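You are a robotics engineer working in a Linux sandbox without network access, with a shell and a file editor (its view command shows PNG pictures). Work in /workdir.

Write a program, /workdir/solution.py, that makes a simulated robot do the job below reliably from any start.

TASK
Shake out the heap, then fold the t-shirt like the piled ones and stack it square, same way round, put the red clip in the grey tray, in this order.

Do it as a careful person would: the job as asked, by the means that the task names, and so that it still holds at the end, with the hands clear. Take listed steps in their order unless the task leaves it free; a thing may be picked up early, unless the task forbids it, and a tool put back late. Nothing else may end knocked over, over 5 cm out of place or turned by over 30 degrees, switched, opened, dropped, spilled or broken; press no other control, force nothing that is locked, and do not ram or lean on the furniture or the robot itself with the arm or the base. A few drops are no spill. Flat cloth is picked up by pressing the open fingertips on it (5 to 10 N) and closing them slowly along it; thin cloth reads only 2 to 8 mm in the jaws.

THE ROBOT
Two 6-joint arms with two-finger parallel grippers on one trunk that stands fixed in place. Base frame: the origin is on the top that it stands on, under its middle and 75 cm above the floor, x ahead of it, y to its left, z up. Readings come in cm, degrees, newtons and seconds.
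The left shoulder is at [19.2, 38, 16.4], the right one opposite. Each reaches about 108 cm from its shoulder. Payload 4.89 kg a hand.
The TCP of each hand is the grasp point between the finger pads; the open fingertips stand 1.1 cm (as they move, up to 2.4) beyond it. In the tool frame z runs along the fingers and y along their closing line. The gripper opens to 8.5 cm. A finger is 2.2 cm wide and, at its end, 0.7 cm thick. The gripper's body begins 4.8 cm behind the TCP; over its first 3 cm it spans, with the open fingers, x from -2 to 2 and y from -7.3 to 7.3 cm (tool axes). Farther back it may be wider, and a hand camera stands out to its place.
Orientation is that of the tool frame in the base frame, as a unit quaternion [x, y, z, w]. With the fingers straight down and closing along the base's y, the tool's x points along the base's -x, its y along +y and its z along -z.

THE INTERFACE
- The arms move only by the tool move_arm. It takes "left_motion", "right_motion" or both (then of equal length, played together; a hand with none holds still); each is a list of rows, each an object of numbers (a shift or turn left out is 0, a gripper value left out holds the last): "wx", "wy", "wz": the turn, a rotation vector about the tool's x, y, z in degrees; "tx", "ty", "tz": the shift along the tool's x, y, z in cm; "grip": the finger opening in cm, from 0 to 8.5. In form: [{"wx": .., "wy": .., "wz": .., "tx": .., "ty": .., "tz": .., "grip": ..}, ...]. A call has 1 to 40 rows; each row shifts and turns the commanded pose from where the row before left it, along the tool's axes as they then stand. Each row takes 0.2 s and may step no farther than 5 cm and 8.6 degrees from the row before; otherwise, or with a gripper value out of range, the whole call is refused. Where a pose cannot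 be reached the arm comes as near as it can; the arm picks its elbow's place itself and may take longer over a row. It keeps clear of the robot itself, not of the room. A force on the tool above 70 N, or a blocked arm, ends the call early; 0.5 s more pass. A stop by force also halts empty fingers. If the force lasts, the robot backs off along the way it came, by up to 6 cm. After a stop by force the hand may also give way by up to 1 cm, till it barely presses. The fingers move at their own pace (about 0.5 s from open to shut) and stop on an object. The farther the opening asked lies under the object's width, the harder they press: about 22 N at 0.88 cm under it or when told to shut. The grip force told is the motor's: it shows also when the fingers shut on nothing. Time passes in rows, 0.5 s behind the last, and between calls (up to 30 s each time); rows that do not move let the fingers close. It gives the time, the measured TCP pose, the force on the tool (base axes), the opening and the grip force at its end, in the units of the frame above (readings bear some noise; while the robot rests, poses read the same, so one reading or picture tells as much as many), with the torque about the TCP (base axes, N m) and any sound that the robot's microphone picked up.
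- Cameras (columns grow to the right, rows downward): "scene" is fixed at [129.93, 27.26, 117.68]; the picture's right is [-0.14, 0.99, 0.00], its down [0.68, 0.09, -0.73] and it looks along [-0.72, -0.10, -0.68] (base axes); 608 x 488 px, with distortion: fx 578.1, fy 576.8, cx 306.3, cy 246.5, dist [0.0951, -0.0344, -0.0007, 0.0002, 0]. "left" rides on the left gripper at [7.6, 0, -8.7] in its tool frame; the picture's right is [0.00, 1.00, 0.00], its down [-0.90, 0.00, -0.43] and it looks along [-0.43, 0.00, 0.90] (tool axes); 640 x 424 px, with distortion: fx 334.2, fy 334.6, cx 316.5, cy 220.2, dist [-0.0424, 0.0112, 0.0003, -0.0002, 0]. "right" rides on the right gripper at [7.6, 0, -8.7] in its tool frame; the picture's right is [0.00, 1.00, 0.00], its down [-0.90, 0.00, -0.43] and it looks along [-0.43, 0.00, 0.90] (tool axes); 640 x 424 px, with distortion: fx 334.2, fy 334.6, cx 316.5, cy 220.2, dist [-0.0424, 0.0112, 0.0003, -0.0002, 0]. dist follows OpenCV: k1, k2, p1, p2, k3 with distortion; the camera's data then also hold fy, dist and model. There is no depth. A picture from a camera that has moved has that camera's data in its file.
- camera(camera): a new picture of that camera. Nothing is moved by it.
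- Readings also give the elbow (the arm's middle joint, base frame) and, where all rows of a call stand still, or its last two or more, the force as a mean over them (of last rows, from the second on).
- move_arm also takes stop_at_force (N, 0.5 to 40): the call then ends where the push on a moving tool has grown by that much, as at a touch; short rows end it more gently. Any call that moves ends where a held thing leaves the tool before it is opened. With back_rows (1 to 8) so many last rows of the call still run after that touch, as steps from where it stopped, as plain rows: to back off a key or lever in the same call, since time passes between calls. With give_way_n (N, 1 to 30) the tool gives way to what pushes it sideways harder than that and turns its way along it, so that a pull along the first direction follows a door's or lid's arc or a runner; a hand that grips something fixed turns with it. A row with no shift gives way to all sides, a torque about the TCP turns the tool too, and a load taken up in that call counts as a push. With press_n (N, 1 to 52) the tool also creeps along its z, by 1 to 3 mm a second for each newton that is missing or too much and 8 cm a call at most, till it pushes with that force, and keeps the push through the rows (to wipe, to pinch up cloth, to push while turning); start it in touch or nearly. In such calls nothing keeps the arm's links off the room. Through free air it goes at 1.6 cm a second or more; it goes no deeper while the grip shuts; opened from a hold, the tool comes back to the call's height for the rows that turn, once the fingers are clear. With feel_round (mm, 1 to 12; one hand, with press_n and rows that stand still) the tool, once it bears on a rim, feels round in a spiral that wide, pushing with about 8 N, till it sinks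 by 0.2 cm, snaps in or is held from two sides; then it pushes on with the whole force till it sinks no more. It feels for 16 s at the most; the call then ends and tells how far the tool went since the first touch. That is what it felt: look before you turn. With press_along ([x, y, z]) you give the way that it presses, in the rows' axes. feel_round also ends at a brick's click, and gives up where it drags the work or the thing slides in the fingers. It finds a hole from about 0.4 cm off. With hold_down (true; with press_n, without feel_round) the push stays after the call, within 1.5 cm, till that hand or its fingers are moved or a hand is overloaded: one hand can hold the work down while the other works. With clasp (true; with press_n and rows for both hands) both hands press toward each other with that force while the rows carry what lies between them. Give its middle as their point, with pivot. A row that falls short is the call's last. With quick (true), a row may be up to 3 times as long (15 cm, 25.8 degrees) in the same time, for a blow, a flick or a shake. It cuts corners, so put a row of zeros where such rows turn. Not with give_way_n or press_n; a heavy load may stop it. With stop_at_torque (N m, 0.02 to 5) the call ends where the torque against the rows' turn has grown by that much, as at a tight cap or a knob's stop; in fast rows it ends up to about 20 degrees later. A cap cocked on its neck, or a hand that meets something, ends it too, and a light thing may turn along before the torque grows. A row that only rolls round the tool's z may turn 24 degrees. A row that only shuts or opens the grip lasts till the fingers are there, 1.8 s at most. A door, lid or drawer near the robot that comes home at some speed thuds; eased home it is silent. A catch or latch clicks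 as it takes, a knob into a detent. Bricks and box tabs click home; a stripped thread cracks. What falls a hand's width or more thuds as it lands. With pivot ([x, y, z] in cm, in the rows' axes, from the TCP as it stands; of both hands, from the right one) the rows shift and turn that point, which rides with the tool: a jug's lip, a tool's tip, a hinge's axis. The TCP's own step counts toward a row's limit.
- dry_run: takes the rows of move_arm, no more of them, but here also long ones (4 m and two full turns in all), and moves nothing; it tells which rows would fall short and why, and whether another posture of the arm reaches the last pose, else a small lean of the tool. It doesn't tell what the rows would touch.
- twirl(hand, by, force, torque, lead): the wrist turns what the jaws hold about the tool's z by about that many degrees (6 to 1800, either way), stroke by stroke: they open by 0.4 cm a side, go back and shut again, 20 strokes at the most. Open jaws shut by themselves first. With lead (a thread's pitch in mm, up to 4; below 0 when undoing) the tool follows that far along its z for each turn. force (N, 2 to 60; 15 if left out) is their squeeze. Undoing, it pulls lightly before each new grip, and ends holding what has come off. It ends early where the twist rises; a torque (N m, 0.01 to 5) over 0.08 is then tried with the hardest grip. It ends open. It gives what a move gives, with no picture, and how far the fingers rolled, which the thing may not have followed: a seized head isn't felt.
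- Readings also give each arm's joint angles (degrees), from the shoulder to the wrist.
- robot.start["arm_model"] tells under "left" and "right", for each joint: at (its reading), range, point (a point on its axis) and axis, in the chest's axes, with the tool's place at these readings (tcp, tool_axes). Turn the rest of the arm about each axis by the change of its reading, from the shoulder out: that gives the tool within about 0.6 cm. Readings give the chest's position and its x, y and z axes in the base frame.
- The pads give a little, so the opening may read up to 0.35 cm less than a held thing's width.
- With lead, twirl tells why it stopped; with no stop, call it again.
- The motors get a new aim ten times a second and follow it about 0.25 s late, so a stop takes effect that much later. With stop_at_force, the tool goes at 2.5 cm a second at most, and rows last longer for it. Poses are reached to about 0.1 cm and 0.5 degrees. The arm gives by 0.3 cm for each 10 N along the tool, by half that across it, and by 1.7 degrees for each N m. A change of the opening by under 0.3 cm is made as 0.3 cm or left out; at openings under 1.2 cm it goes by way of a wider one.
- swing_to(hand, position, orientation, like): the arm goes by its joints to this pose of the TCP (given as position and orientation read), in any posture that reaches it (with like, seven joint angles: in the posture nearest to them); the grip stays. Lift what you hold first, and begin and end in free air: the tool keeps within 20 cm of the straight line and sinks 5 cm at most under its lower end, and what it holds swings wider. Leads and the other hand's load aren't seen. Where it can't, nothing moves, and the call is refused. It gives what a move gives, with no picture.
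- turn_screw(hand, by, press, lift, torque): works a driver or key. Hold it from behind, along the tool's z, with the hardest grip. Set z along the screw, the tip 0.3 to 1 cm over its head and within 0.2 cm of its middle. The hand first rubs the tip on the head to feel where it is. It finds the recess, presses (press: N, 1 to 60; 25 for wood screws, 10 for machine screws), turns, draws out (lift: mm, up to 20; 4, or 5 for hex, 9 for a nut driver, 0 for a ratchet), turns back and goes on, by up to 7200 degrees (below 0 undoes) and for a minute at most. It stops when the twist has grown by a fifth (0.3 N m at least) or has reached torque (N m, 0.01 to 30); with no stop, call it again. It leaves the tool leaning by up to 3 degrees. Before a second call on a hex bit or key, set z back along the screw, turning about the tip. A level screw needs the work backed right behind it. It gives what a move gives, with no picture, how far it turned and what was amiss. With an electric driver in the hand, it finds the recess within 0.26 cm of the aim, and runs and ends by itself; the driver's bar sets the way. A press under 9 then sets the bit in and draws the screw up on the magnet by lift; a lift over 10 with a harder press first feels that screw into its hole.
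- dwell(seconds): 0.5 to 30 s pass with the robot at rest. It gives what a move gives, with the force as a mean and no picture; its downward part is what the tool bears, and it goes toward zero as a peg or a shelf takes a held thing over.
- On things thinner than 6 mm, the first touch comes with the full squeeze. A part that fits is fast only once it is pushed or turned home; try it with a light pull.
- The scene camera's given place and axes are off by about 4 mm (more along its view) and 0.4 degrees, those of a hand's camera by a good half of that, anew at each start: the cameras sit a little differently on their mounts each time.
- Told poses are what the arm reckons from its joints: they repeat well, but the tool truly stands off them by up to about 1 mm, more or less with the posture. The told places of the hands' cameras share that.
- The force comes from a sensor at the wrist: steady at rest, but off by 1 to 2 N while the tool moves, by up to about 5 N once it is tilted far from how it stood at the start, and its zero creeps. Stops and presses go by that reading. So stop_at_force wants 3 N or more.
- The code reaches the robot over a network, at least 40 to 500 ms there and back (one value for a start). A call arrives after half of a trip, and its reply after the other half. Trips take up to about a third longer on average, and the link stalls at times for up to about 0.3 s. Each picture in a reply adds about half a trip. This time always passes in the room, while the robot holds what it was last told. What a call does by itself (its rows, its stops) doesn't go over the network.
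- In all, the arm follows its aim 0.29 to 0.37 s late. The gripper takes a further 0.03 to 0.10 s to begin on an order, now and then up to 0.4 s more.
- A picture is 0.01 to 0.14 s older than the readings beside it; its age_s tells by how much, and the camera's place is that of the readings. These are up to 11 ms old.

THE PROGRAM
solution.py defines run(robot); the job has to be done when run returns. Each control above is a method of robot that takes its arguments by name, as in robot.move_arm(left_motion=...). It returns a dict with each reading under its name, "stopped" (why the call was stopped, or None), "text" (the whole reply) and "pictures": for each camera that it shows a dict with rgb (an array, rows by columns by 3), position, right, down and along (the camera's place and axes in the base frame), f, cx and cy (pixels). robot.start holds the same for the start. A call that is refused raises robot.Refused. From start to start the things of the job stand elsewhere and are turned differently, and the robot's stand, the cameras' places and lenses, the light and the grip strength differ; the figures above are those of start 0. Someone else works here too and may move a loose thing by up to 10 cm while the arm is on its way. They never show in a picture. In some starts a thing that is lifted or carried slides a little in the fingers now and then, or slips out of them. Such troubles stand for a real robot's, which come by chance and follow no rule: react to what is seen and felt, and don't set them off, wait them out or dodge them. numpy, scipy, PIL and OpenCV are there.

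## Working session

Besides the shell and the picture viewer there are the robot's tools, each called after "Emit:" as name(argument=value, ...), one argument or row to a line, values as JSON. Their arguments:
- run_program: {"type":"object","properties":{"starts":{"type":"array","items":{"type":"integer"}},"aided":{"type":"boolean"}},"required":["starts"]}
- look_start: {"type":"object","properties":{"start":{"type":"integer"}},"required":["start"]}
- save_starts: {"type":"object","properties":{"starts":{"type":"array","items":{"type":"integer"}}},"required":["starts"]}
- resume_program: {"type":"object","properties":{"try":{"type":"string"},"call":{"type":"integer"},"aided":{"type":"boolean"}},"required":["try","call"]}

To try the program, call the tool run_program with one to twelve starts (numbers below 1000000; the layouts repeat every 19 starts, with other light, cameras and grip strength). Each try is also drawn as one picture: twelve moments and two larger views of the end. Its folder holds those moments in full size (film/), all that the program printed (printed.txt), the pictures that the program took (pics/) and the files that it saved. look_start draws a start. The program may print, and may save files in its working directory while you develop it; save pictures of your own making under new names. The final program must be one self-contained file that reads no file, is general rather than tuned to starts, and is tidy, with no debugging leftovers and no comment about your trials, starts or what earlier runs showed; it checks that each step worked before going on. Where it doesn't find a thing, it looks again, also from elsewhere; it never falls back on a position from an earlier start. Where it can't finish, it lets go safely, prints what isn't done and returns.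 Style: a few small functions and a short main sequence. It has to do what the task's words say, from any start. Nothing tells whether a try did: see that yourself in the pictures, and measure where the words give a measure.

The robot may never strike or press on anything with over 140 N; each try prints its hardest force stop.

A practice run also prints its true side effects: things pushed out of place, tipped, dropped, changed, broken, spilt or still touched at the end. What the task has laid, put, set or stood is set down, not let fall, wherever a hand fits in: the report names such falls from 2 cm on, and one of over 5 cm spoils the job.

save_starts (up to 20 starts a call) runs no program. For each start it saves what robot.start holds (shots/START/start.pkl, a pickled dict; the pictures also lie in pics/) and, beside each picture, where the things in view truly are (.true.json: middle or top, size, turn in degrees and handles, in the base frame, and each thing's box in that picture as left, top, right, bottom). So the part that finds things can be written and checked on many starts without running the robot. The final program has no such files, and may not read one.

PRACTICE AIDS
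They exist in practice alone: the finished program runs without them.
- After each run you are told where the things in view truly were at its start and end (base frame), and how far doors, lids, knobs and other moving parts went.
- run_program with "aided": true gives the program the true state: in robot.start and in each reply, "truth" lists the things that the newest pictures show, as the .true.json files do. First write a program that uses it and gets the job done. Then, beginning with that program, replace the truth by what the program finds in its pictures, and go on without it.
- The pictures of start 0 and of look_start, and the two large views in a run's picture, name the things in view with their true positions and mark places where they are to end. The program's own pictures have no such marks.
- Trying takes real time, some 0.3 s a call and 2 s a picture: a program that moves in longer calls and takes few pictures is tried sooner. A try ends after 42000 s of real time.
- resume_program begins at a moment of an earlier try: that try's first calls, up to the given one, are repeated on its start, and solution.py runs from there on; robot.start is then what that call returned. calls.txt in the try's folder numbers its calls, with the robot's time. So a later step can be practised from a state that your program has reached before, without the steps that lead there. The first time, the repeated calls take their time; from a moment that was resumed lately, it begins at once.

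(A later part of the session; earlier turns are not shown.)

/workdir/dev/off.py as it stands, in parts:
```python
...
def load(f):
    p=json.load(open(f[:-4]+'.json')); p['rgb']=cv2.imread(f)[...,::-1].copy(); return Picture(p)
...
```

```bash
cd /workdir/dev; cat fold.py clip.py main.py debug.py
```

```text
# ---------------------------------------------------------------- folding and stacking

def turn_over(arms, roll, holds):
    """Pinches an edge with both hands and carries it over in a low arc."""
    pinch(arms, holds)
    ways = {h: unit(heading(k.travel)) for h, k in holds.items()}
    arms.go(**{h: [touching(k.spot + k.travel * (1 - np.cos(np.pi * f)) / 2, 0.38 * norm(k.travel) * np.sin(np.pi * f) + k.z * f,
                            k.yaw, k.lean - roll * f * ways[h], 0) for f in np.linspace(0, 1, 9)[1:]] for h, k in holds.items()})
    let_go(arms, **ways)


def fold_side(arms, shirt, sign, half):
    """Turns one side over along the line half from the middle: one hand at the hem, one at the sleeve."""
    near = 'left' if sign > 0 else 'right'
    far = OTHER[near]
    out = sign * unit(shirt.angle + 90)
    reach = sign * shirt.t
    cuff = np.clip(shirt.s[reach > reach.max() - 3.5].mean(), 30, 32.5)
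    holds = {}
    for hand, s, inset, spare, z in ((near, 2.2, 2.0, 0.0, 1.0), (far, cuff, 2.3, 1.0, 1.6)):
        t = shirt.side(max(s, 3), sign) - inset
        spot = shirt.place(s, sign * t)
        yaw = -20 if (hand, sign) == ('left', 1) else shirt.angle
        lean = -np.clip(90 - 3 * norm(spot + 2 * out - BASE[hand]), 16, 46) * unit(yaw)
        holds[hand] = Hold(spot, sign * unit(yaw + 90), yaw, lean, -(2 * (t - half) - spare) * out, z)

    def over(hand, s, t, z):
        return pose(shirt.place(s, sign * t), z, holds[hand].yaw, holds[hand].lean)
    aside = {near: over(near, 20, 14, 17), far: over(far, 39, -16, 15)}
    arms.go(**{near: [aside[near], holds[near].fingers(4, 8)], far: aside[far]})
    arms.go(**{far: [over(far, 38, 12, 10), holds[far].fingers(4, 8)]})
    turn_over(arms, 30, holds)
    arms.go(**{far: [over(far, 39, 0, 10), aside[far]]})
    arms.go(**{near: aside[near]})


def fold_half(arms, shirt, crease):
    """Turns the hem end over along the line crease from the hem."""
    u = unit(shirt.angle)
    s = 2.5 + max(0, NEAREST - shirt.place(2.5, -7)[0])
    holds = {h: level_hold(h, shirt.place(s, SIDE[h] * 7), -u, shirt.angle - 90 * SIDE[h], travel=(2 * (crease - s) - 1) * u, z=2.2) for h in HANDS}
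    holds['right'] = holds['right']._replace(lean=0.75 * holds['left'].lean)
    arms.together(pair(shirt.place(20, 0), 18, shirt.angle, 12), {h: k.fingers(4, 8) for h, k in holds.items()})
    turn_over(arms, 45, holds)


def fold(arms, room, shirt):
    """Returns the folded shirt's outline, from its folded edge on, and the length of its hem half."""
    half = room.pile.width / 2 + 0.2
    fold_side(arms, shirt, -1, half)
    fold_side(arms, shirt, 1, half)
    strip = squared(view(arms, (38, room.lane)), room.pile, shirt.origin, shirt.angle, (3, 32), 0.8)
    sides = [strip.side(s, sign) for s in range(2, 35, 4) for sign in (1, -1)]
    say('strip', strip.origin.round(1), round(strip.angle, 1), np.round(sides, 1).tolist(), round(strip.t.min(), 1), round(strip.t.max(), 1))
    if min(sides) < half - 1.5 or abs(strip.t).max() > half + 1.8:
        raise Trouble('the sides did not fold straight')
    fold_half(arms, strip, LENGTH - room.pile.length - 0.3)
    bundle = squared(view(arms, (38, room.lane)), room.pile, strip.place(20, 0), strip.angle, (2, 12), 1.2)
    crease = (bundle.origin - shirt.origin) @ unit(shirt.angle)
    say('bundle', bundle.origin.round(1), round(bundle.angle, 1), round(crease, 1), round(bundle.t.min(), 1), round(bundle.t.max(), 1), round(bundle.s.max(), 1), [round(bundle.start(t), 1) for t in (-6, 0, 6)])
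    if abs(LENGTH - crease - room.pile.length - 0.5) > 2 or abs(bundle.t).max() > half + 2.2:
        raise Trouble('the shirt did not fold to the size of the pile')
    return bundle, crease


def stack(arms, room, bundle, crease):
    """Hangs the bundle from its folded edge and draws it over the near edge of the pile."""
    pile = measure_pile(arms, room.pile.middle, room.pile.top)
    u, v = unit(bundle.angle), unit(bundle.angle + 90)
    holds = {h: Hold(bundle.place(bundle.start(SIDE[h] * 6.2) + 3.2, SIDE[h] * 6.2), -u, bundle.angle - 90 * SIDE[h], 12 * u - SIDE[h] * 4 * v) for h in HANDS}
    arms.together(pair(bundle.place(4, 0), 22, bundle.angle, 12), {h: k.fingers(5.5, 9) for h, k in holds.items()})
    pinch(arms, holds, 5.5)
    arms.together(*(pair(bundle.place(s, 0), z, bundle.angle, 6.2, ahead) for s, z, ahead in ((5, 8, 6), (12, 22, -10), (12, 31, -25))))
    check_held(arms)

    def at(d, up, ahead, aside):
        return pair(pile.place(d - pile.length / 2, 0), pile.top + up, pile.angle, 6.2, ahead, aside)
    hem = crease - 4.6
    arms.together(at(8, 26, -40, -10), at(-2.3, 26, -48, -20), at(-2.3, hem, -48, -20))
    arms.together(at(3, hem - 0.4, -45, -12), at(10, 11, -42, 0), at(16, 5, -40, 0), at(pile.length - 2.6, 1.3, -40, 0), step=3.5)
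    check_held(arms)
    let_go(arms, **{h: unit(pile.angle) for h in HANDS})
    arms.go(left=PARK['left'])
    picture = view(arms, (max(pile.middle[0] + 4, 32), pile.middle[1]), 48, 'right')
    xy = grid((pile.middle[0] - 22, pile.middle[0] + 22), (pile.middle[1] - 22, pile.middle[1] + 22), 0.15)
    points = xy[blobs(teal(picture.sample(xy, pile.top + 0.6)), 1)[0]] - pile.middle
    s, t = points @ unit(pile.angle), points @ unit(pile.angle + 90)
    say('beyond', np.round([-s.min() - pile.length / 2, s.max() - pile.length / 2, -t.min() - pile.width / 2, t.max() - pile.width / 2], 1))


# ---------------------------------------------------------------- the clip

SEARCH_VIEWS = (((40, 48), 48), ((38, 28),), ((42, 58), 56), ((38, 0),))


def hover(arms, find, box, place):
    """Goes to place(box) and looks again from there, until the thing is seen where it was aimed at."""
    for _ in range(4):
        arms.go(left=place(box))
        seen = find(arms.look('left'))
        if seen is None:
            raise Trouble('a thing went out of sight')
        moved, box = norm(seen.middle - box.middle), seen
        if moved < 0.8:
            break
    return box


def move_clip(arms, room, clip, tray):
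    def outward(box):
        return heading(box.middle - BASE['left'])

    def tool_at(xy, z, yaw, grip=np.nan):
        return np.r_[touching(xy, z, yaw, -lean * unit(yaw), 3)[:6], grip]

    def across(box, z, grip=4.2):
        yaws = sorted((box.angle + k for k in (-180, 0, 180)), key=lambda a: abs(a - outward(box) + 20))[:2]
        return next((q for q in (tool_at(box.middle, z, a, grip) for a in yaws) if elbow_room('left', q) >= 0), tool_at(box.middle, z, yaws[0], grip))
    lean = np.clip(75 - 3 * norm(tray.middle - BASE['left']), 20, 40)
    clip = hover(arms, clip_in, clip, lambda box: across(box, 9))
    arms.go(left=[across(clip, 9), across(clip, 4.2)])
    arms.go(left=across(clip, 0.9), options={'stop_at_force': 6})
    low = arms.aim['left'][2] < across(clip, 1.6)[2]
    arms.go(left=[arms.at('left', (0, 0, 0.02 * i), clip.width - 1 if low else 4.2) for i in range(3)])
    arms.go(left=arms.at('left', (0, 0, 9)))
    say('clip', clip, low, arms.width('left'), arms.last['left_grasp_force'])
    if not low or arms.width('left') < clip.width - 0.8:
        raise Trouble('the clip was not gripped')
    tray = hover(arms, lambda p: tray_in(p, room.edge), tray, lambda box: tool_at(box.middle + 5 * unit(outward(box)), 13, outward(box)))
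    arms.go(left=[tool_at(tray.middle, z, outward(tray)) for z in (7, 3.5)])
    arms.go(left=tool_at(tray.middle, 0, outward(tray)), options={'stop_at_force': 3})
    arms.go(left=[arms.at('left', (0, 0, up), arms.width('left') + 1.2) for up in (0.05, 0.1, 0.15, 4, 12)])


def stow_clip(arms, room):
    def both(picture):
        clip, tray = clip_in(picture), tray_in(picture, room.edge)
        return (clip, tray) if clip and tray else None
    for attempt in range(5):
        clip, tray = search(arms, both, 'the clip or the tray', *SEARCH_VIEWS)
        say('clip and tray', clip, tray)
        if tray._replace(length=5, width=5).distance(clip.middle) == 0:
            return
        try:
            if attempt < 4:
                move_clip(arms, room, clip, tray)
        except Trouble as trouble:
            say('trouble', trouble)
            put_down(arms, room)
    raise Trouble('the clip did not stay in the tray')


# ---------------------------------------------------------------- the job

def put_down(arms, room):
    """Lowers whatever is held onto the free part of the table, opens and clears the hands."""
    hands = [h for h in HANDS if 0.08 < arms.width(h) and arms.last[h + '_grasp_force'] > 3 and arms.aim[h][2] > 5]
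    with suppress(Trouble):
        arms.go(**{h: arms.at(h, (0, 0, max(0, 14 - arms.aim[h][2]))) for h in hands or HANDS})
        if hands:
            half = np.clip(norm((arms.aim['left'] - arms.aim['right'])[:3]) / 2, 7, 14) if len(hands) == 2 else 0
            spot = np.array([room.edge - 18, room.lane])
            arms.go(**{h: [pair(spot, z, 0, half)[h] for z in (np.clip(arms.aim[h][2], 14, 40), 4)] if h in hands else PARK[h] for h in HANDS})
            arms.go(**{h: arms.at(h, (0, 0, -3.5)) for h in hands}, options={'stop_at_force': 4})
    with suppress(Trouble):
        arms.go(**{h: [arms.at(h, (0, 0, up), 5) for up in (0.3, 0.6, 0.9, max(1, 16 - arms.aim[h][2]))] for h in HANDS})
    for by in ((0, 0, 0), (8, 0, 0), (0, 0, 10), (8, 0, -5)):
        for hand in sorted(HANDS, key=lambda h: -arms.aim[h][0]):
            with suppress(Trouble):
                if norm(arms.aim[hand][:3] - PARK[hand][:3]) > 1:
                    arms.go(**{hand: [arms.at(hand, by), PARK[hand]]})


def do_shirt(arms, room):
    for attempt in range(ATTEMPTS):
        try:
            return stack(arms, room, *fold(arms, room, spread_out(arms, room)))
        except Trouble as trouble:
            print('Shirt:', trouble)
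            say('TROUBLE', trouble)
            put_down(arms, room)
    raise Trouble('the shirt is not folded and stacked')


def run(robot):
    arms = Arms(Logged(robot))
    room = survey(arms)
    try:
        do_shirt(arms, room)
    except Trouble as trouble:
        print('Not done:', trouble)
    try:
        stow_clip(arms, room)
    except Trouble as trouble:
        print('Not done:', trouble)
    put_down(arms, room)

import time
def say(*a):
    with open('log.txt', 'a') as f: print(*a, file=f)

TRUE_FRONT = [False]
class Logged:
    def __init__(s, r): s.r, s.start, s.n = r, r.start, 0
    def __getattr__(s, name):
        def call(**kw):
            t = time.time(); L = getattr(s.r, name)(**kw); s.n += 1
            if name == 'dry_run': return L
            if name == 'camera':
                T = [th for th in L.get('truth', []) if th.get('name') == 'teal t-shirt' and 'own_corners' in th]
                for th in T: TRUE_FRONT[0] = th['own_corners'][0][1] > th['own_corners'][1][1]
                say(f"[{s.n}] look {kw['camera']}", *[str([np.round(th['own_corners']).astype(int).tolist(), th['lies_open']]).replace(' ', '') for th in T])
                return L
            hs = [h for h in HANDS if h + '_motion' in kw]
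            bad = [l for l in L['text'].split('\n') if 'out of reach' in l]
            say(f"[{s.n}] t={L['time']:.0f}", *[f"{h[0].upper()}{','.join(f'{v:.1f}' for v in L[h+'_position'])} F{L[h+'_wrist_force'][2]:.0f} w{L[h+'_width']:.2f}" for h in hs], (L['stopped'] or '')[:90], *[b[:10] + b[55:] for b in bad])
            return L
        return call

def dry(a, **qs):
    m = {}
    for h, q in qs.items():
        path = subdivide({h: [a.aim[h]] + (list(q) if np.ndim(q) == 2 else [q])}, 15, 40)[h]
        m[h + '_motion'] = [row(tool(p), tool(r), r[6]) for p, r in zip(path, path[1:])]
    n = max(map(len, m.values())); m = {k: v + [{'tx': 0.0}] * (n - len(v)) for k, v in m.items()}
    t = a.robot.dry_run(**m)['text']
    return 'ok' if 'every row is in reach' in t else f'n={n} ' + t[t.find('row'):][:90].replace('\n', ' ')
```

View /workdir/start0/pics/000_scene.png

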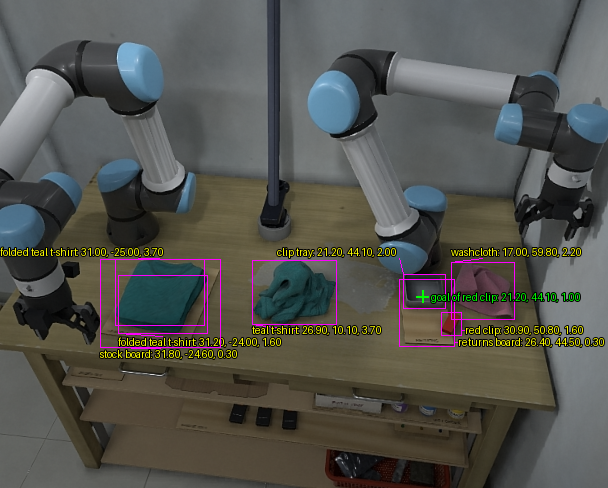

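```bash
cd /workdir; ls runs | tail -30; cat /tmp/body.py; cat dev/mock.py dev/tops.py dev/orth.py dev/off.py dev/ed.py dev/sim.py dev/t1.py; ls runs/034_start17 runs/034_start17/pics
```

```text
030_start23
030_start25
030_start27
030_start28
030_start29
030_start30
030_start31
030_start33
030_start34
030_start36
030_start37
031_start0
031_start4
031_start5
032_start0
032_start10
032_start14
032_start17
032_start4
032_start5
033_start0
033_start10
033_start14
033_start17
033_start4
033_start5
034_start10
034_start17
034_start4
034_start5

def truth_of(arms):
    L = arms.robot.r.camera(camera='scene')
    T = [th for th in L.get('truth', []) if th.get('name') == 'teal t-shirt' and 'own_corners' in th]
    return np.array(T[0]['own_corners']) if T else np.zeros((4, 3))

def run(robot):
    arms = Arms(Logged(robot))
    room = survey(arms)
    half = take_two_ends(arms, room)
    y = room.lane + 2 * (room.lane > 12)
    def at(x, z, ahead=0, inward=10, h=None):
        return pair(np.array([x, y]), z, 0, h or half, ahead, inward=inward)
    for k in range(3):
        arms.together(at(room.edge - 12, 48, 0, 25))
        C = truth_of(arms)
        d = [min(norm(C[i] - arms.aim[h][:3]) for i in (2, 3)) for h in HANDS]
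        say('held', np.round(d, 1), np.round(C).tolist())
        if max(d) < 12 or not C.any(): break
        shirt = Outline(lay_forward(arms, room, half), room.pile, (10, room.lane), 0)
        half = take_sleeves(arms, shirt, shirt.t[shirt.s < shirt.s.min() + 2].mean())
    else: return
    e = room.edge
    def V0(): arms.together(at(15, 43, -30), at(15, 41, -30), at(21, 32, -20), at(e - 3.5, 2), step=3.5)
    def V1(): arms.together(at(14, 43, -30), at(14, 38, -30), at(18, 27, -25), at(34, 22, -10), at(e - 3.5, 4))
    def V2():
        arms.together(at(15, 43, -30))
        arms.play({h: [arms.aim[h]] + keep_clear(h, [q[h] for q in (at(25, 36, -25), at(35, 26, -15), at(e - 6, 15, -5), at(e - 3.5, 7), at(e - 3.5, 4))]) for h in HANDS}, quick=True)
    def V3(): arms.together(at(13, 44, -30), at(13, 39, -30), at(38, 24, -10), at(e - 3.5, 4))
    def V4(): arms.together(at(e + 6, 42), at(e + 6, 22), at(e - 24, 20), at(16, 4, -20, 5, 15))
    for rep in range(2):
        for name, V in (('V0', V0), ('V1', V1), ('V2', V2), ('V3', V3), ('V4', V4)):
            if rep and name == 'V0': continue
            arms.together(at(e - 12, 48, 0, 25)); shake(arms); V()
            C = truth_of(arms)
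            say(name, round(norm(C[0] - C[1]), 1), np.round(C[:2], 1).tolist())
            arms.together(at(e - 14, 25, 0, 15))
"""mock.py RUN: runs solution.py against a pose-tracking mock that replays RUN's pictures"""
import sys, os, glob, json, pickle, runpy, numpy as np, cv2
from scipy.spatial.transform import Rotation as Rot
run = sys.argv[1]; os.makedirs('/tmp/mock', exist_ok=True); os.chdir('/tmp/mock'); open('log.txt', 'w')
class Robot:
    class Refused(Exception): pass
    def __init__(s):
        s.start = pickle.load(open('/workdir/shots/0/start.pkl', 'rb')); s.L = {k: v for k, v in s.start.items() if k != 'pictures'}
        s.pics = {c: sorted(glob.glob(f'/workdir/runs/{run}/pics/*{c}.png'))[c != 'scene':] for c in ('left', 'right', 'scene')}
    def move_arm(s, stop_at_force=None, quick=False, **m):
        L = s.L = dict(s.L, stopped=None, text=''); assert len({len(v) for v in m.values()}) == 1
        for k, rows in m.items():
            h = k.split('_')[0]; p, R = np.array(L[h + '_position'], float), Rot.from_quat(L[h + '_orientation']); assert 1 <= len(rows) <= 40
            for r in rows:
                t, w = np.array([r.get('t' + a, 0) for a in 'xyz']), np.array([r.get('w' + a, 0) for a in 'xyz']); f = 3 if quick else 1
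                assert np.linalg.norm(t) <= 5 * f and np.linalg.norm(w) <= 8.6 * f, (t, w)
                if stop_at_force and p[2] < 7.5 and h == 'right': L['stopped'] = 'force'; break
                p = p + R.apply(t); R = R * Rot.from_rotvec(w, degrees=True)
                if 'grip' in r: assert 0 <= r['grip'] <= 8.5; L[h + '_width'] = max(r['grip'], 0.3); L[h + '_grasp_force'] = 20 * (r['grip'] < 0.2)
            L[h + '_position'], L[h + '_orientation'] = p.tolist(), R.as_quat().tolist()
        L['time'] += 0.2 * len(rows) + 0.5
        return L
    def camera(s, camera):
        f = s.pics[camera].pop(0) if len(s.pics[camera]) > 1 else s.pics[camera][0]
        p = json.load(open(f[:-4] + '.json')); p['rgb'] = cv2.imread(f)[..., ::-1].copy()
        return dict(s.L, pictures={camera: p})
runpy.run_path('/workdir/solution.py')['run'](Robot())
"""tops.py RUN...: overhead pictures of the shirt (after the heap), as file names"""
import sys, json, glob
for run in sys.argv[1:]:
    fs = []
    for f in sorted(glob.glob(f'runs/{run}/pics/*left.png')):
        p = json.load(open(f[:-4] + '.json'))
        if p['position'][2] > 60 and p['position'][1] < 20 and p['along'][2] < -0.95: fs.append(f)
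    print(*fs)
import sys, json, os; sys.path.insert(0,'/workdir/dev')
from lib_old import *
def load(f):
    p = json.load(open(f[:-4] + '.json')); p['rgb'] = cv2.imread(f)[..., ::-1].copy(); return Cam(p)
if __name__ == '__main__':
    # orth.py cols x0 x1 y0 y1 res z files...
    cols = int(sys.argv[1]); x0, x1, y0, y1, res, z = map(float, sys.argv[2:8]); ims = []
    for f in sys.argv[8:]:
        im = load(f).ortho(x0, x1, y0, y1, z, res)[..., ::-1].astype(float)
        im = np.clip(im * 190 / np.percentile(im[..., 1], 90), 0, 255).astype(np.uint8).copy()
        for g in range(int(np.ceil(x0 / 5)) * 5, int(x1), 5):
            cv2.putText(im, str(g), (0, int((g - x0) / res) + 4), 0, 0.35, (255, 255, 255), 1)
            for k in range(int(np.ceil(y0 / 5)) * 5, int(y1), 5): cv2.circle(im, (int((k - y0) / res), int((g - x0) / res)), 1, (255, 255, 255), -1)
        for k in range(int(np.ceil(y0 / 10)) * 10, int(y1), 10): cv2.putText(im, str(k), (int((k - y0) / res) - 6, im.shape[0] - 3), 0, 0.35, (255, 255, 255), 1)
        cv2.putText(im, f.split('/')[1] + ' ' + os.path.basename(f)[:-4], (20, 12), 0, 0.4, (0, 255, 255), 1); ims.append(im)
    while len(ims) % cols: ims.append(ims[0] * 0)
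    cv2.imwrite('/workdir/view/a.png', np.vstack([np.hstack(ims[i:i + cols]) for i in range(0, len(ims), cols)]))
import json, glob, sys, time
notes=[]
def say(*a): notes.append(' '.join(map(str,a)))
def use(*parts):
    for p in ('core.py',)+parts: exec(open('/workdir/dev/'+p).read(), globals())
def load(f):
    p=json.load(open(f[:-4]+'.json')); p['rgb']=cv2.imread(f)[...,::-1].copy(); return Picture(p)
def pics(run, cam): return sorted(glob.glob(f'/workdir/runs/{run}/pics/*{cam}.png'))
def sub(f, a, b):
    s = open(f).read(); assert s.count(a) == 1, (f, a, s.count(a)); open(f, 'w').write(s.replace(a, b))
def between(f, a, b, new):
    s = open(f).read(); i = s.index(a); j = s.index(b, i) if b else len(s); open(f, 'w').write(s[:i] + new + s[j:])
"""offline: run motion code against a fake robot, report the smallest gaps of each call"""
import sys; sys.path.insert(0,'/workdir/dev')
import coll
exec(open('/workdir/dev/off.py').read())
use('find.py','survey.py','grip.py','spread.py','fold.py','clip.py','main.py')
class Fake(Arms):
    def __init__(s, **aim): s.aim=dict(aim); s.gaps=[]; s.w={h:0.3 for h in HANDS}; s.last={}
    def width(s,h): return s.w[h]
    def force(s,h): return np.zeros(3)
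    def play(s, paths, **o):
        n=len(next(iter(paths.values()))); worst=(99,'')
        for i in range(1,n):
            for h in paths: s.aim[h]=paths[h][i]
            g=coll.check(False, **s.aim)
            if g[0]<worst[0]: worst=(g[0],f'row {i}/{n-1} '+g[1].split('  ')[0]+f" L{s.aim['left'][:6].round().astype(int).tolist()} R{s.aim['right'][:6].round().astype(int).tolist()}".replace(', ',','))
        s.gaps.append(worst)
class Shape(Outline):
    def __init__(s, origin, angle, cuff=31, reach=23):
        s.origin,s.angle=np.array(origin,float),angle
        st=grid((0,43.2),(-26,26),0.2).reshape(-1,2); S,T=st.T
        m=(abs(T)<15.8)|((abs(T)<reach)&(abs(S-cuff)<3.5)); s.s,s.t=S[m],T[m]; s.area=m.sum()*.04
def report(a, below=3):
    for i,g in enumerate(a.gaps):
        if g[0]<below: print('   ',i,*g)
exec(open('sim.py').read())
def show(name,a): print(name,[(float(g[0]),)+tuple(g[1].split()[1:]) for g in a.gaps if g[0]<2]); a.gaps=[]
pile=Box(np.array([28,-25.]),0,22,17.6,4.6)
for y,edge in ((6,50),(12.5,50),(9,45)):
    room=Room(edge,pile,y); a=Fake(**PARK); print('lane',y,edge)
    a.look=lambda c:None
    sh=Shape((9.5,y),0,32,24); squared=lambda p,pile,o,ang,st,z=0: Shape(o,ang)
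    a.aim=pair(np.array([38,y]),48,0,22,inward=25); lay_forward(a,room,22.5); show('fwd',a)
    lay_by_hem(a,room,14.3); show('hem',a)
    front_is_up.__globals__['TRUE_FRONT']=[0]; front_is_up(a,room,sh); show('face',a)
    h=take_hem(a,sh); show('take',a)
    turn_round(a,room,h); show('turn',a)
    view(a,(38,y)); take_sleeves(a,sh); show('sleeves',a)
    view(a,(38,y)); fold_side(a,sh,-1,9); show('right',a); fold_side(a,sh,1,9); show('left',a)
    view(a,(38,y)); show('view',a); fold_half(a,sh,21); show('half',a); view(a,(38,y)); show('view',a)
runs/034_start17:
calls.txt
film
film.png
log.txt
pics
printed.txt
solution.py

runs/034_start17/pics:
000_left.json
000_left.png
000_right.json
000_right.png
000_scene.json
000_scene.png
003_left.json
003_left.png
006_right.json
006_right.png
012_right.json
012_right.png
015_left.json
015_left.png
017_left.json
017_left.png
025_right.json
025_right.png
027_right.json
027_right.png
030_right.json
030_right.png
037_left.json
037_left.png
039_left.json
039_left.png
041_left.json
041_left.png
046_scene.json
046_scene.png
054_left.json
054_left.png
063_scene.json
063_scene.png
068_scene.json
068_scene.png
075_scene.json
075_scene.png
082_scene.json
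082_scene.png
088_scene.json
088_scene.png
```

```bash
cd /workdir; cat runs/034_start17/log.txt | sed -n 38,66p; python3 dev/orth.py 3 0 56 -40 40 0.16 3 runs/034_start17/pics/{003_left,046_scene,054_left,063_scene,015_left,006_right}.png
```

```text
tip [43.7 15.3 24.8] 43.3
[34] t=60 L43.7,15.8,25.5 F-2 w0.17 
[35] t=63 L37.9,35.3,50.2 F-2 w0.17 R38.0,-10.2,50.4 F0 w0.19 
[36] t=64 L37.9,37.3,50.2 F-1 w0.17 R38.0,-8.2,50.3 F-0 w0.19 
held [27.9  3.8] [[41.0, 20.0, 31.0], [38.0, 38.0, 50.0], [34.0, 27.0, 22.0], [38.0, -9.0, 51.0]]
[37] t=65 L38.0,35.3,50.2 F-1 w0.17 R38.0,-10.2,50.3 F-1 w0.19 
[38] t=68 L37.9,35.3,50.2 F-2 w0.17 R38.0,-10.2,50.3 F-1 w0.19 
[39] t=74 L46.3,34.5,4.5 F0 w0.17 R46.6,-9.7,4.5 F1 w0.19 
[40] t=75 L47.0,36.3,12.4 F-1 w3.05 R47.2,-11.5,12.6 F0 w3.00 
[41] t=79 L41.0,12.7,51.0 F-1 w8.52 R38.0,-21.9,24.5 F0 w3.00 
[42] look left [[[36,18,0],[45,37,0],[22,25,0],[45,-11,1]],0.54]
[43] t=84 L22.2,20.4,11.6 F1 w4.03 R42.1,-9.4,11.4 F1 w4.01 
[44] t=85 L22.2,20.4,7.6 F0 w4.03 R42.2,-9.4,7.4 F1 w4.01 
[45] t=87 L22.2,20.4,2.7 F1 w4.03 R42.2,-9.4,2.8 F10 w4.03 
[46] t=89 L24.2,20.4,2.8 F5 w0.19 R44.0,-9.4,3.0 F14 w0.31 
[47] t=90 L24.4,20.3,17.6 F0 w0.19 R44.2,-9.4,17.6 F0 w0.29 
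[48] t=93 L37.9,33.8,50.3 F-2 w0.19 R37.9,-4.7,50.3 F-0 w0.29 
held [3.9 4.1] [[38.0, -2.0, 15.0], [41.0, 28.0, 13.0], [37.0, 35.0, 45.0], [40.0, -5.0, 45.0]]
[49] t=94 L37.9,33.8,50.3 F-1 w0.19 R37.9,-4.7,50.2 F-0 w0.29 
[50] t=96 L37.9,33.9,50.3 F-1 w0.19 R37.9,-4.7,50.3 F-1 w0.29 
[51] t=102 L46.3,33.1,4.5 F0 w0.19 R46.6,-4.2,4.5 F0 w0.29 
V0 30.5 [[17.1, -1.9, 0.2], [19.8, 28.5, 1.1]]
[52] t=104 L35.9,33.3,27.4 F-1 w0.19 R36.0,-4.3,27.4 F-1 w0.29 
[53] t=106 L37.8,33.9,50.3 F-1 w0.19 R37.8,-4.7,50.3 F-1 w0.29 
[54] t=108 L37.9,33.9,50.3 F-2 w0.19 R37.9,-4.7,50.2 F-1 w0.29 
[55] t=114 L46.3,33.1,6.4 F-0 w0.19 R46.5,-4.2,6.5 F0 w0.29 
V1 31.2 [[14.2, -2.7, 0.2], [17.9, 28.3, 0.9]]
[56] t=116 L35.9,33.3,27.4 F-1 w0.19 R36.0,-4.3,27.4 F-0 w0.29 
[57] t=118 L37.8,33.8,50.2 F-1 w0.19 R37.9,-4.7,50.3 F-0 w0.29 
```

View /workdir/view/a.png

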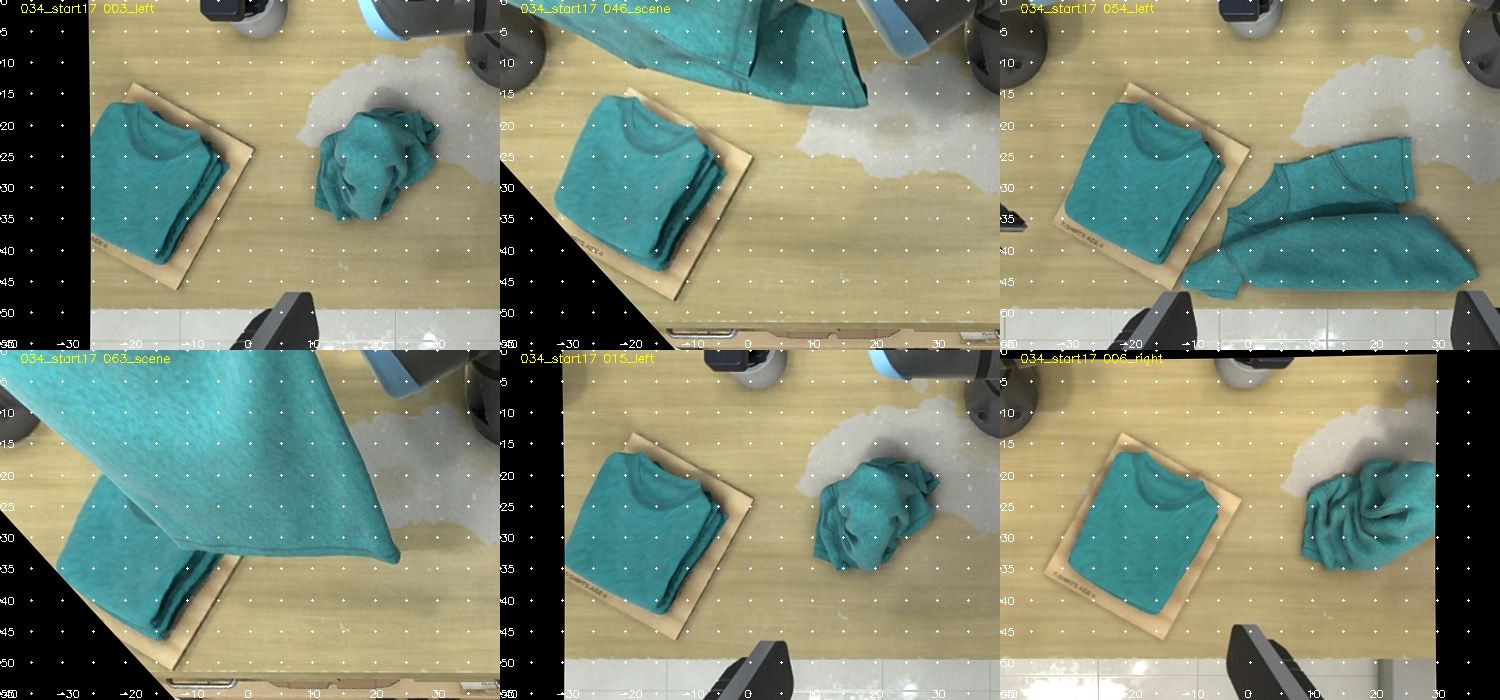

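```bash
cd /workdir; cat dev/layouts.py; python3 dev/layouts.py; python3 - <<'E'
import json
for t in json.load(open('/workdir/shots/17/pics/000_scene.true.json')) if False else []: print(t)
import glob
f=glob.glob('/workdir/shots/17/**/*scene*true.json',recursive=True); print(f)
d=json.load(open(f[0])); 
for t in (d if isinstance(d,list) else d.get('things',d)): print(str(t)[:420])
E
```

```text
import json, glob, numpy as np, cv2
S=3.0; tiles=[]
for s in range(19):
    things={}
    for f in glob.glob(f'shots/{s}/pics/*.true.json'):
        for t in json.load(open(f))['things']:
            things[(t['name'], tuple(t.get('centre', t.get('top'))))]=t
    im=np.full((int(75*S),int(140*S),3),255,np.uint8)
    P=lambda x,y:(int((y+55)*S),int((x+15)*S))
    for g in range(-50,90,10): cv2.line(im,P(-15,g),P(60,g),(230,230,230) if g else (180,180,180),1)
    for g in range(0,60,10): cv2.line(im,P(g,-55),P(g,85),(230,230,230),1)
    for c,r in (((6,42),7.5),((6,-42),7.5),((0,0),5)): cv2.circle(im,P(*c),int(r*S),(80,80,80),-1)
    out=[]
    for (n,c),t in sorted(things.items(), key=lambda e:e[0][1][2]):
        col={'red clip':(0,0,255),'folded teal t-shirt':(140,140,0),'clip tray':(100,100,100),'teal t-shirt':(0,160,0),'washcloth':(200,100,255)}.get(n,(0,140,200))
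        if 'corners' in t: pts=[P(*p[:2]) for p in t['corners']]
        elif 'centre' in t and 'size' in t:
            a=np.radians(t.get('yaw',0)); u=np.array([np.cos(a),np.sin(a)]); v=np.array([-u[1],u[0]])
            pts=[P(*(np.array(c[:2])+i*u*t['size'][0]/2+j*v*t['size'][1]/2)) for i,j in ((1,1),(1,-1),(-1,-1),(-1,1))]
        else: continue
        cv2.polylines(im,[np.array(pts)],True,col,2)
    cv2.putText(im,str(s),(3,18),0,0.7,(0,0,0),2); cv2.rectangle(im,(0,0),(im.shape[1]-1,im.shape[0]-1),(0,0,0),1)
    tiles.append(im)
tiles.append(tiles[0]*0)
cv2.imwrite('view/a.png',np.vstack([np.hstack(tiles[i:i+4]) for i in range(0,20,4)]))
['/workdir/shots/17/pics/000_scene.true.json']
{'name': 'teal t-shirt', 'centre': [26.1, 19.9, 3.7], 'corners': [[21.6, 11.5, 0.4], [33.1, 9.5, 0.5], [33.9, 22.1, 0.8], [20.8, 30.5, 0.6]], 'top_z': 12.4, 'own_corners': [[34.1, 19.9, 0.2], [26.7, 18.7, 0.1], [21.2, 29.3, 0.1], [31.5, 11.7, 0.1]], 'lies_open': 0.19, 'neck': [17.8, 21.2, 0.5], 'box': [194, 218, 326, 316]}
{'name': 'red clip', 'centre': [40.5, 61.8, 1.5], 'size': [5.6, 2.6, 2.0], 'yaw': -3.0, 'tilt': 23, 'foot_top_z': [0.0, 2.9], 'box': [466, 405, 495, 450]}
{'name': 'grey tray', 'top': [30.4, 51.3, 1.0], 'size': [9.4, 9.4], 'yaw': 136.0}
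{'name': 'clip tray', 'centre': [30.4, 51.3, 2.0], 'size': [10.0, 10.0, 2.8], 'yaw': 136.0, 'tilt': 0, 'foot_top_z': [0.6, 3.4], 'box': [386, 311, 470, 384]}
{'name': 'folded teal t-shirt', 'centre': [29.0, -17.1, 3.7], 'size': [18.9, 22.9, 2.1], 'yaw': 62.0, 'tilt': 0, 'foot_top_z': [2.7, 4.8], 'box': [8, 182, 147, 277]}
{'name': 'returns board', 'centre': [32.6, 55.4, 0.3], 'size': [12.0, 22.0, 0.6], 'yaw': 89.0, 'tilt': 0, 'foot_top_z': [0.0, 0.6], 'box': [392, 309, 499, 449]}
{'name': 'folded teal t-shirt', 'centre': [29.7, -16.9, 1.6], 'size': [18.9, 22.9, 2.1], 'yaw': 59.0, 'tilt': 0, 'foot_top_z': [0.4, 2.8], 'box': [11, 225, 147, 288]}
{'name': 'stock board', 'centre': [29.9, -17.0, 0.3], 'size': [23.0, 27.0, 0.6], 'yaw': 61.0, 'tilt': 0, 'foot_top_z': [0.0, 0.6], 'box': [-6, 183, 174, 313]}
{'name': 'left drawer of the table', 'centre': [30.2, -16.0, -9.5], 'handles': [[49.3, -16.0, -8.5]], 'moves': 'slides', 'axis': [1.0, 0.0, 0.0], 'now': 0.0, 'shut_open': [0.0, 31.0], 'box': [-7, 323, 158, 388]}
```

View /workdir/view/a.png

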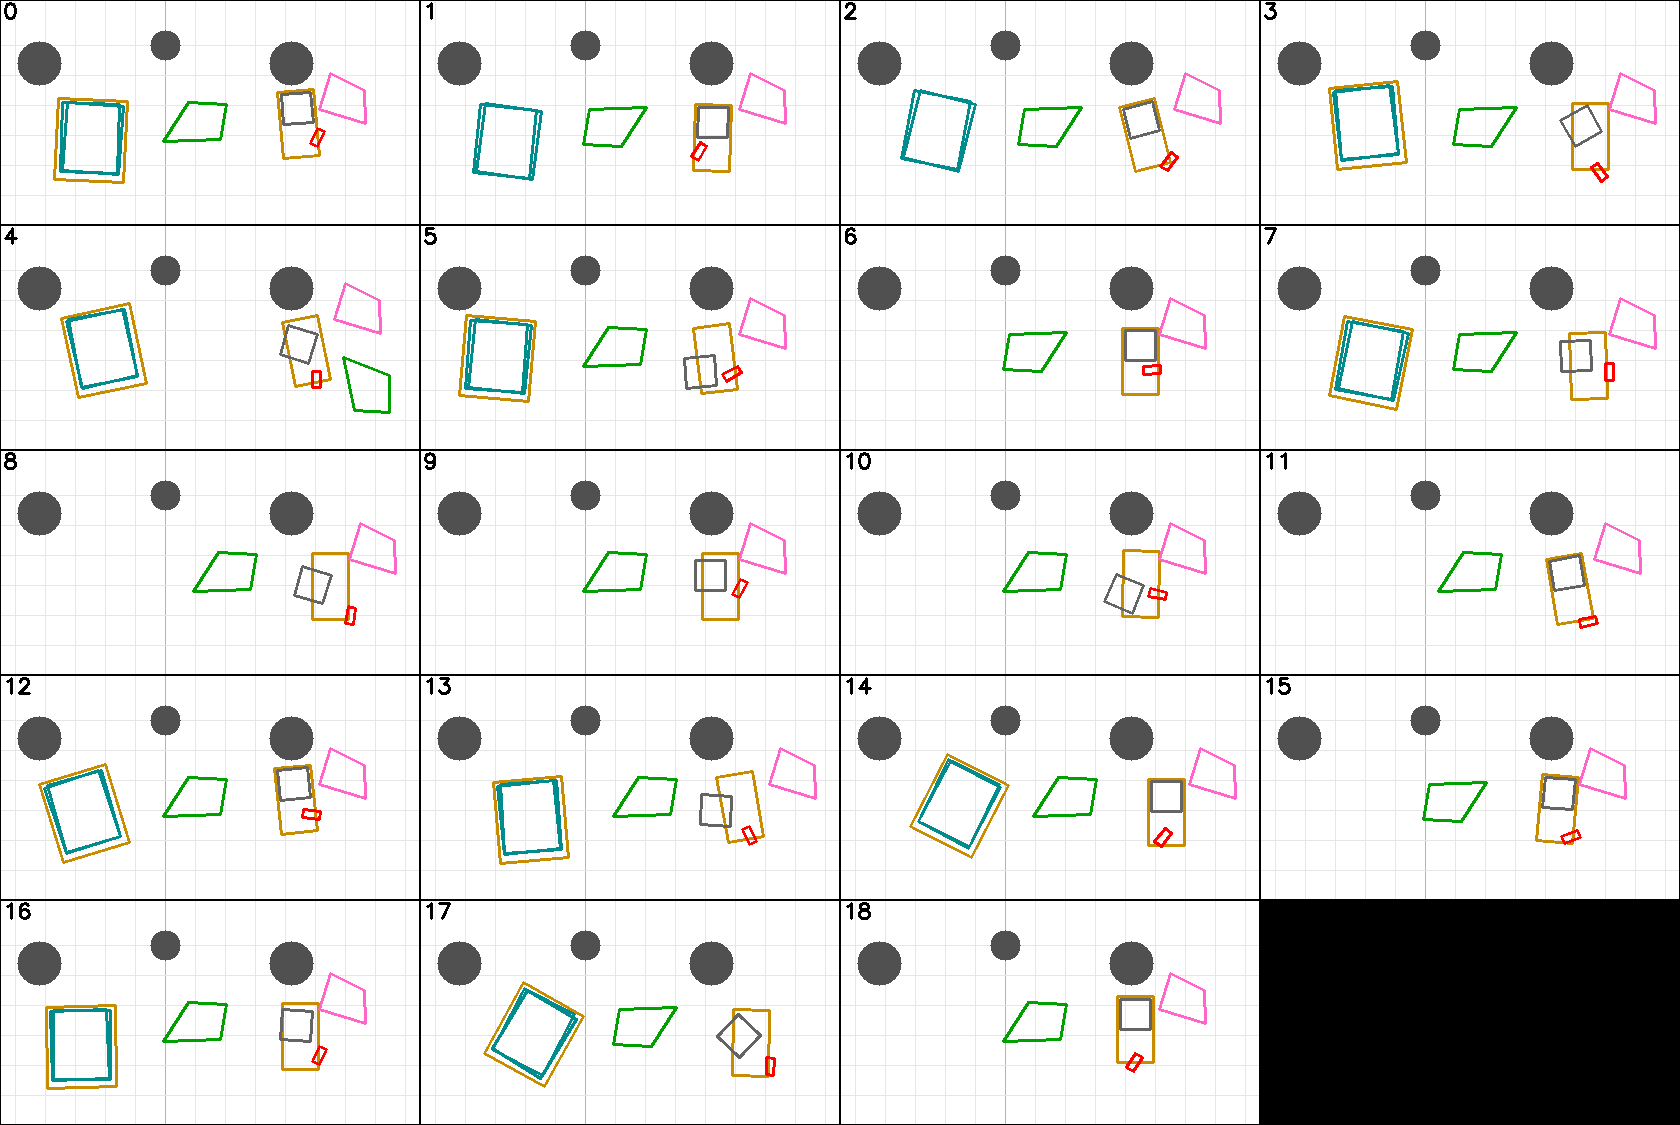

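```bash
cd /workdir; python3 dev/orth.py 5 2 56 -22 44 0.2 0.5 $(python3 dev/tops.py 033_start0 033_start5 033_start14 | tr '\n' ' ') $(python3 dev/tops.py 033_start4 033_start10 033_start17 034_start10 034_start5 034_start4| cut -d' ' -f1 | tr '\n' ' '); python3 dev/tops.py 033_start0 033_start5 033_start14
```

```text
runs/033_start0/pics/053_left.png runs/033_start0/pics/069_left.png runs/033_start0/pics/083_left.png runs/033_start0/pics/097_left.png
runs/033_start5/pics/053_left.png runs/033_start5/pics/069_left.png runs/033_start5/pics/083_left.png runs/033_start5/pics/097_left.png
runs/033_start14/pics/054_left.png runs/033_start14/pics/069_left.png
```

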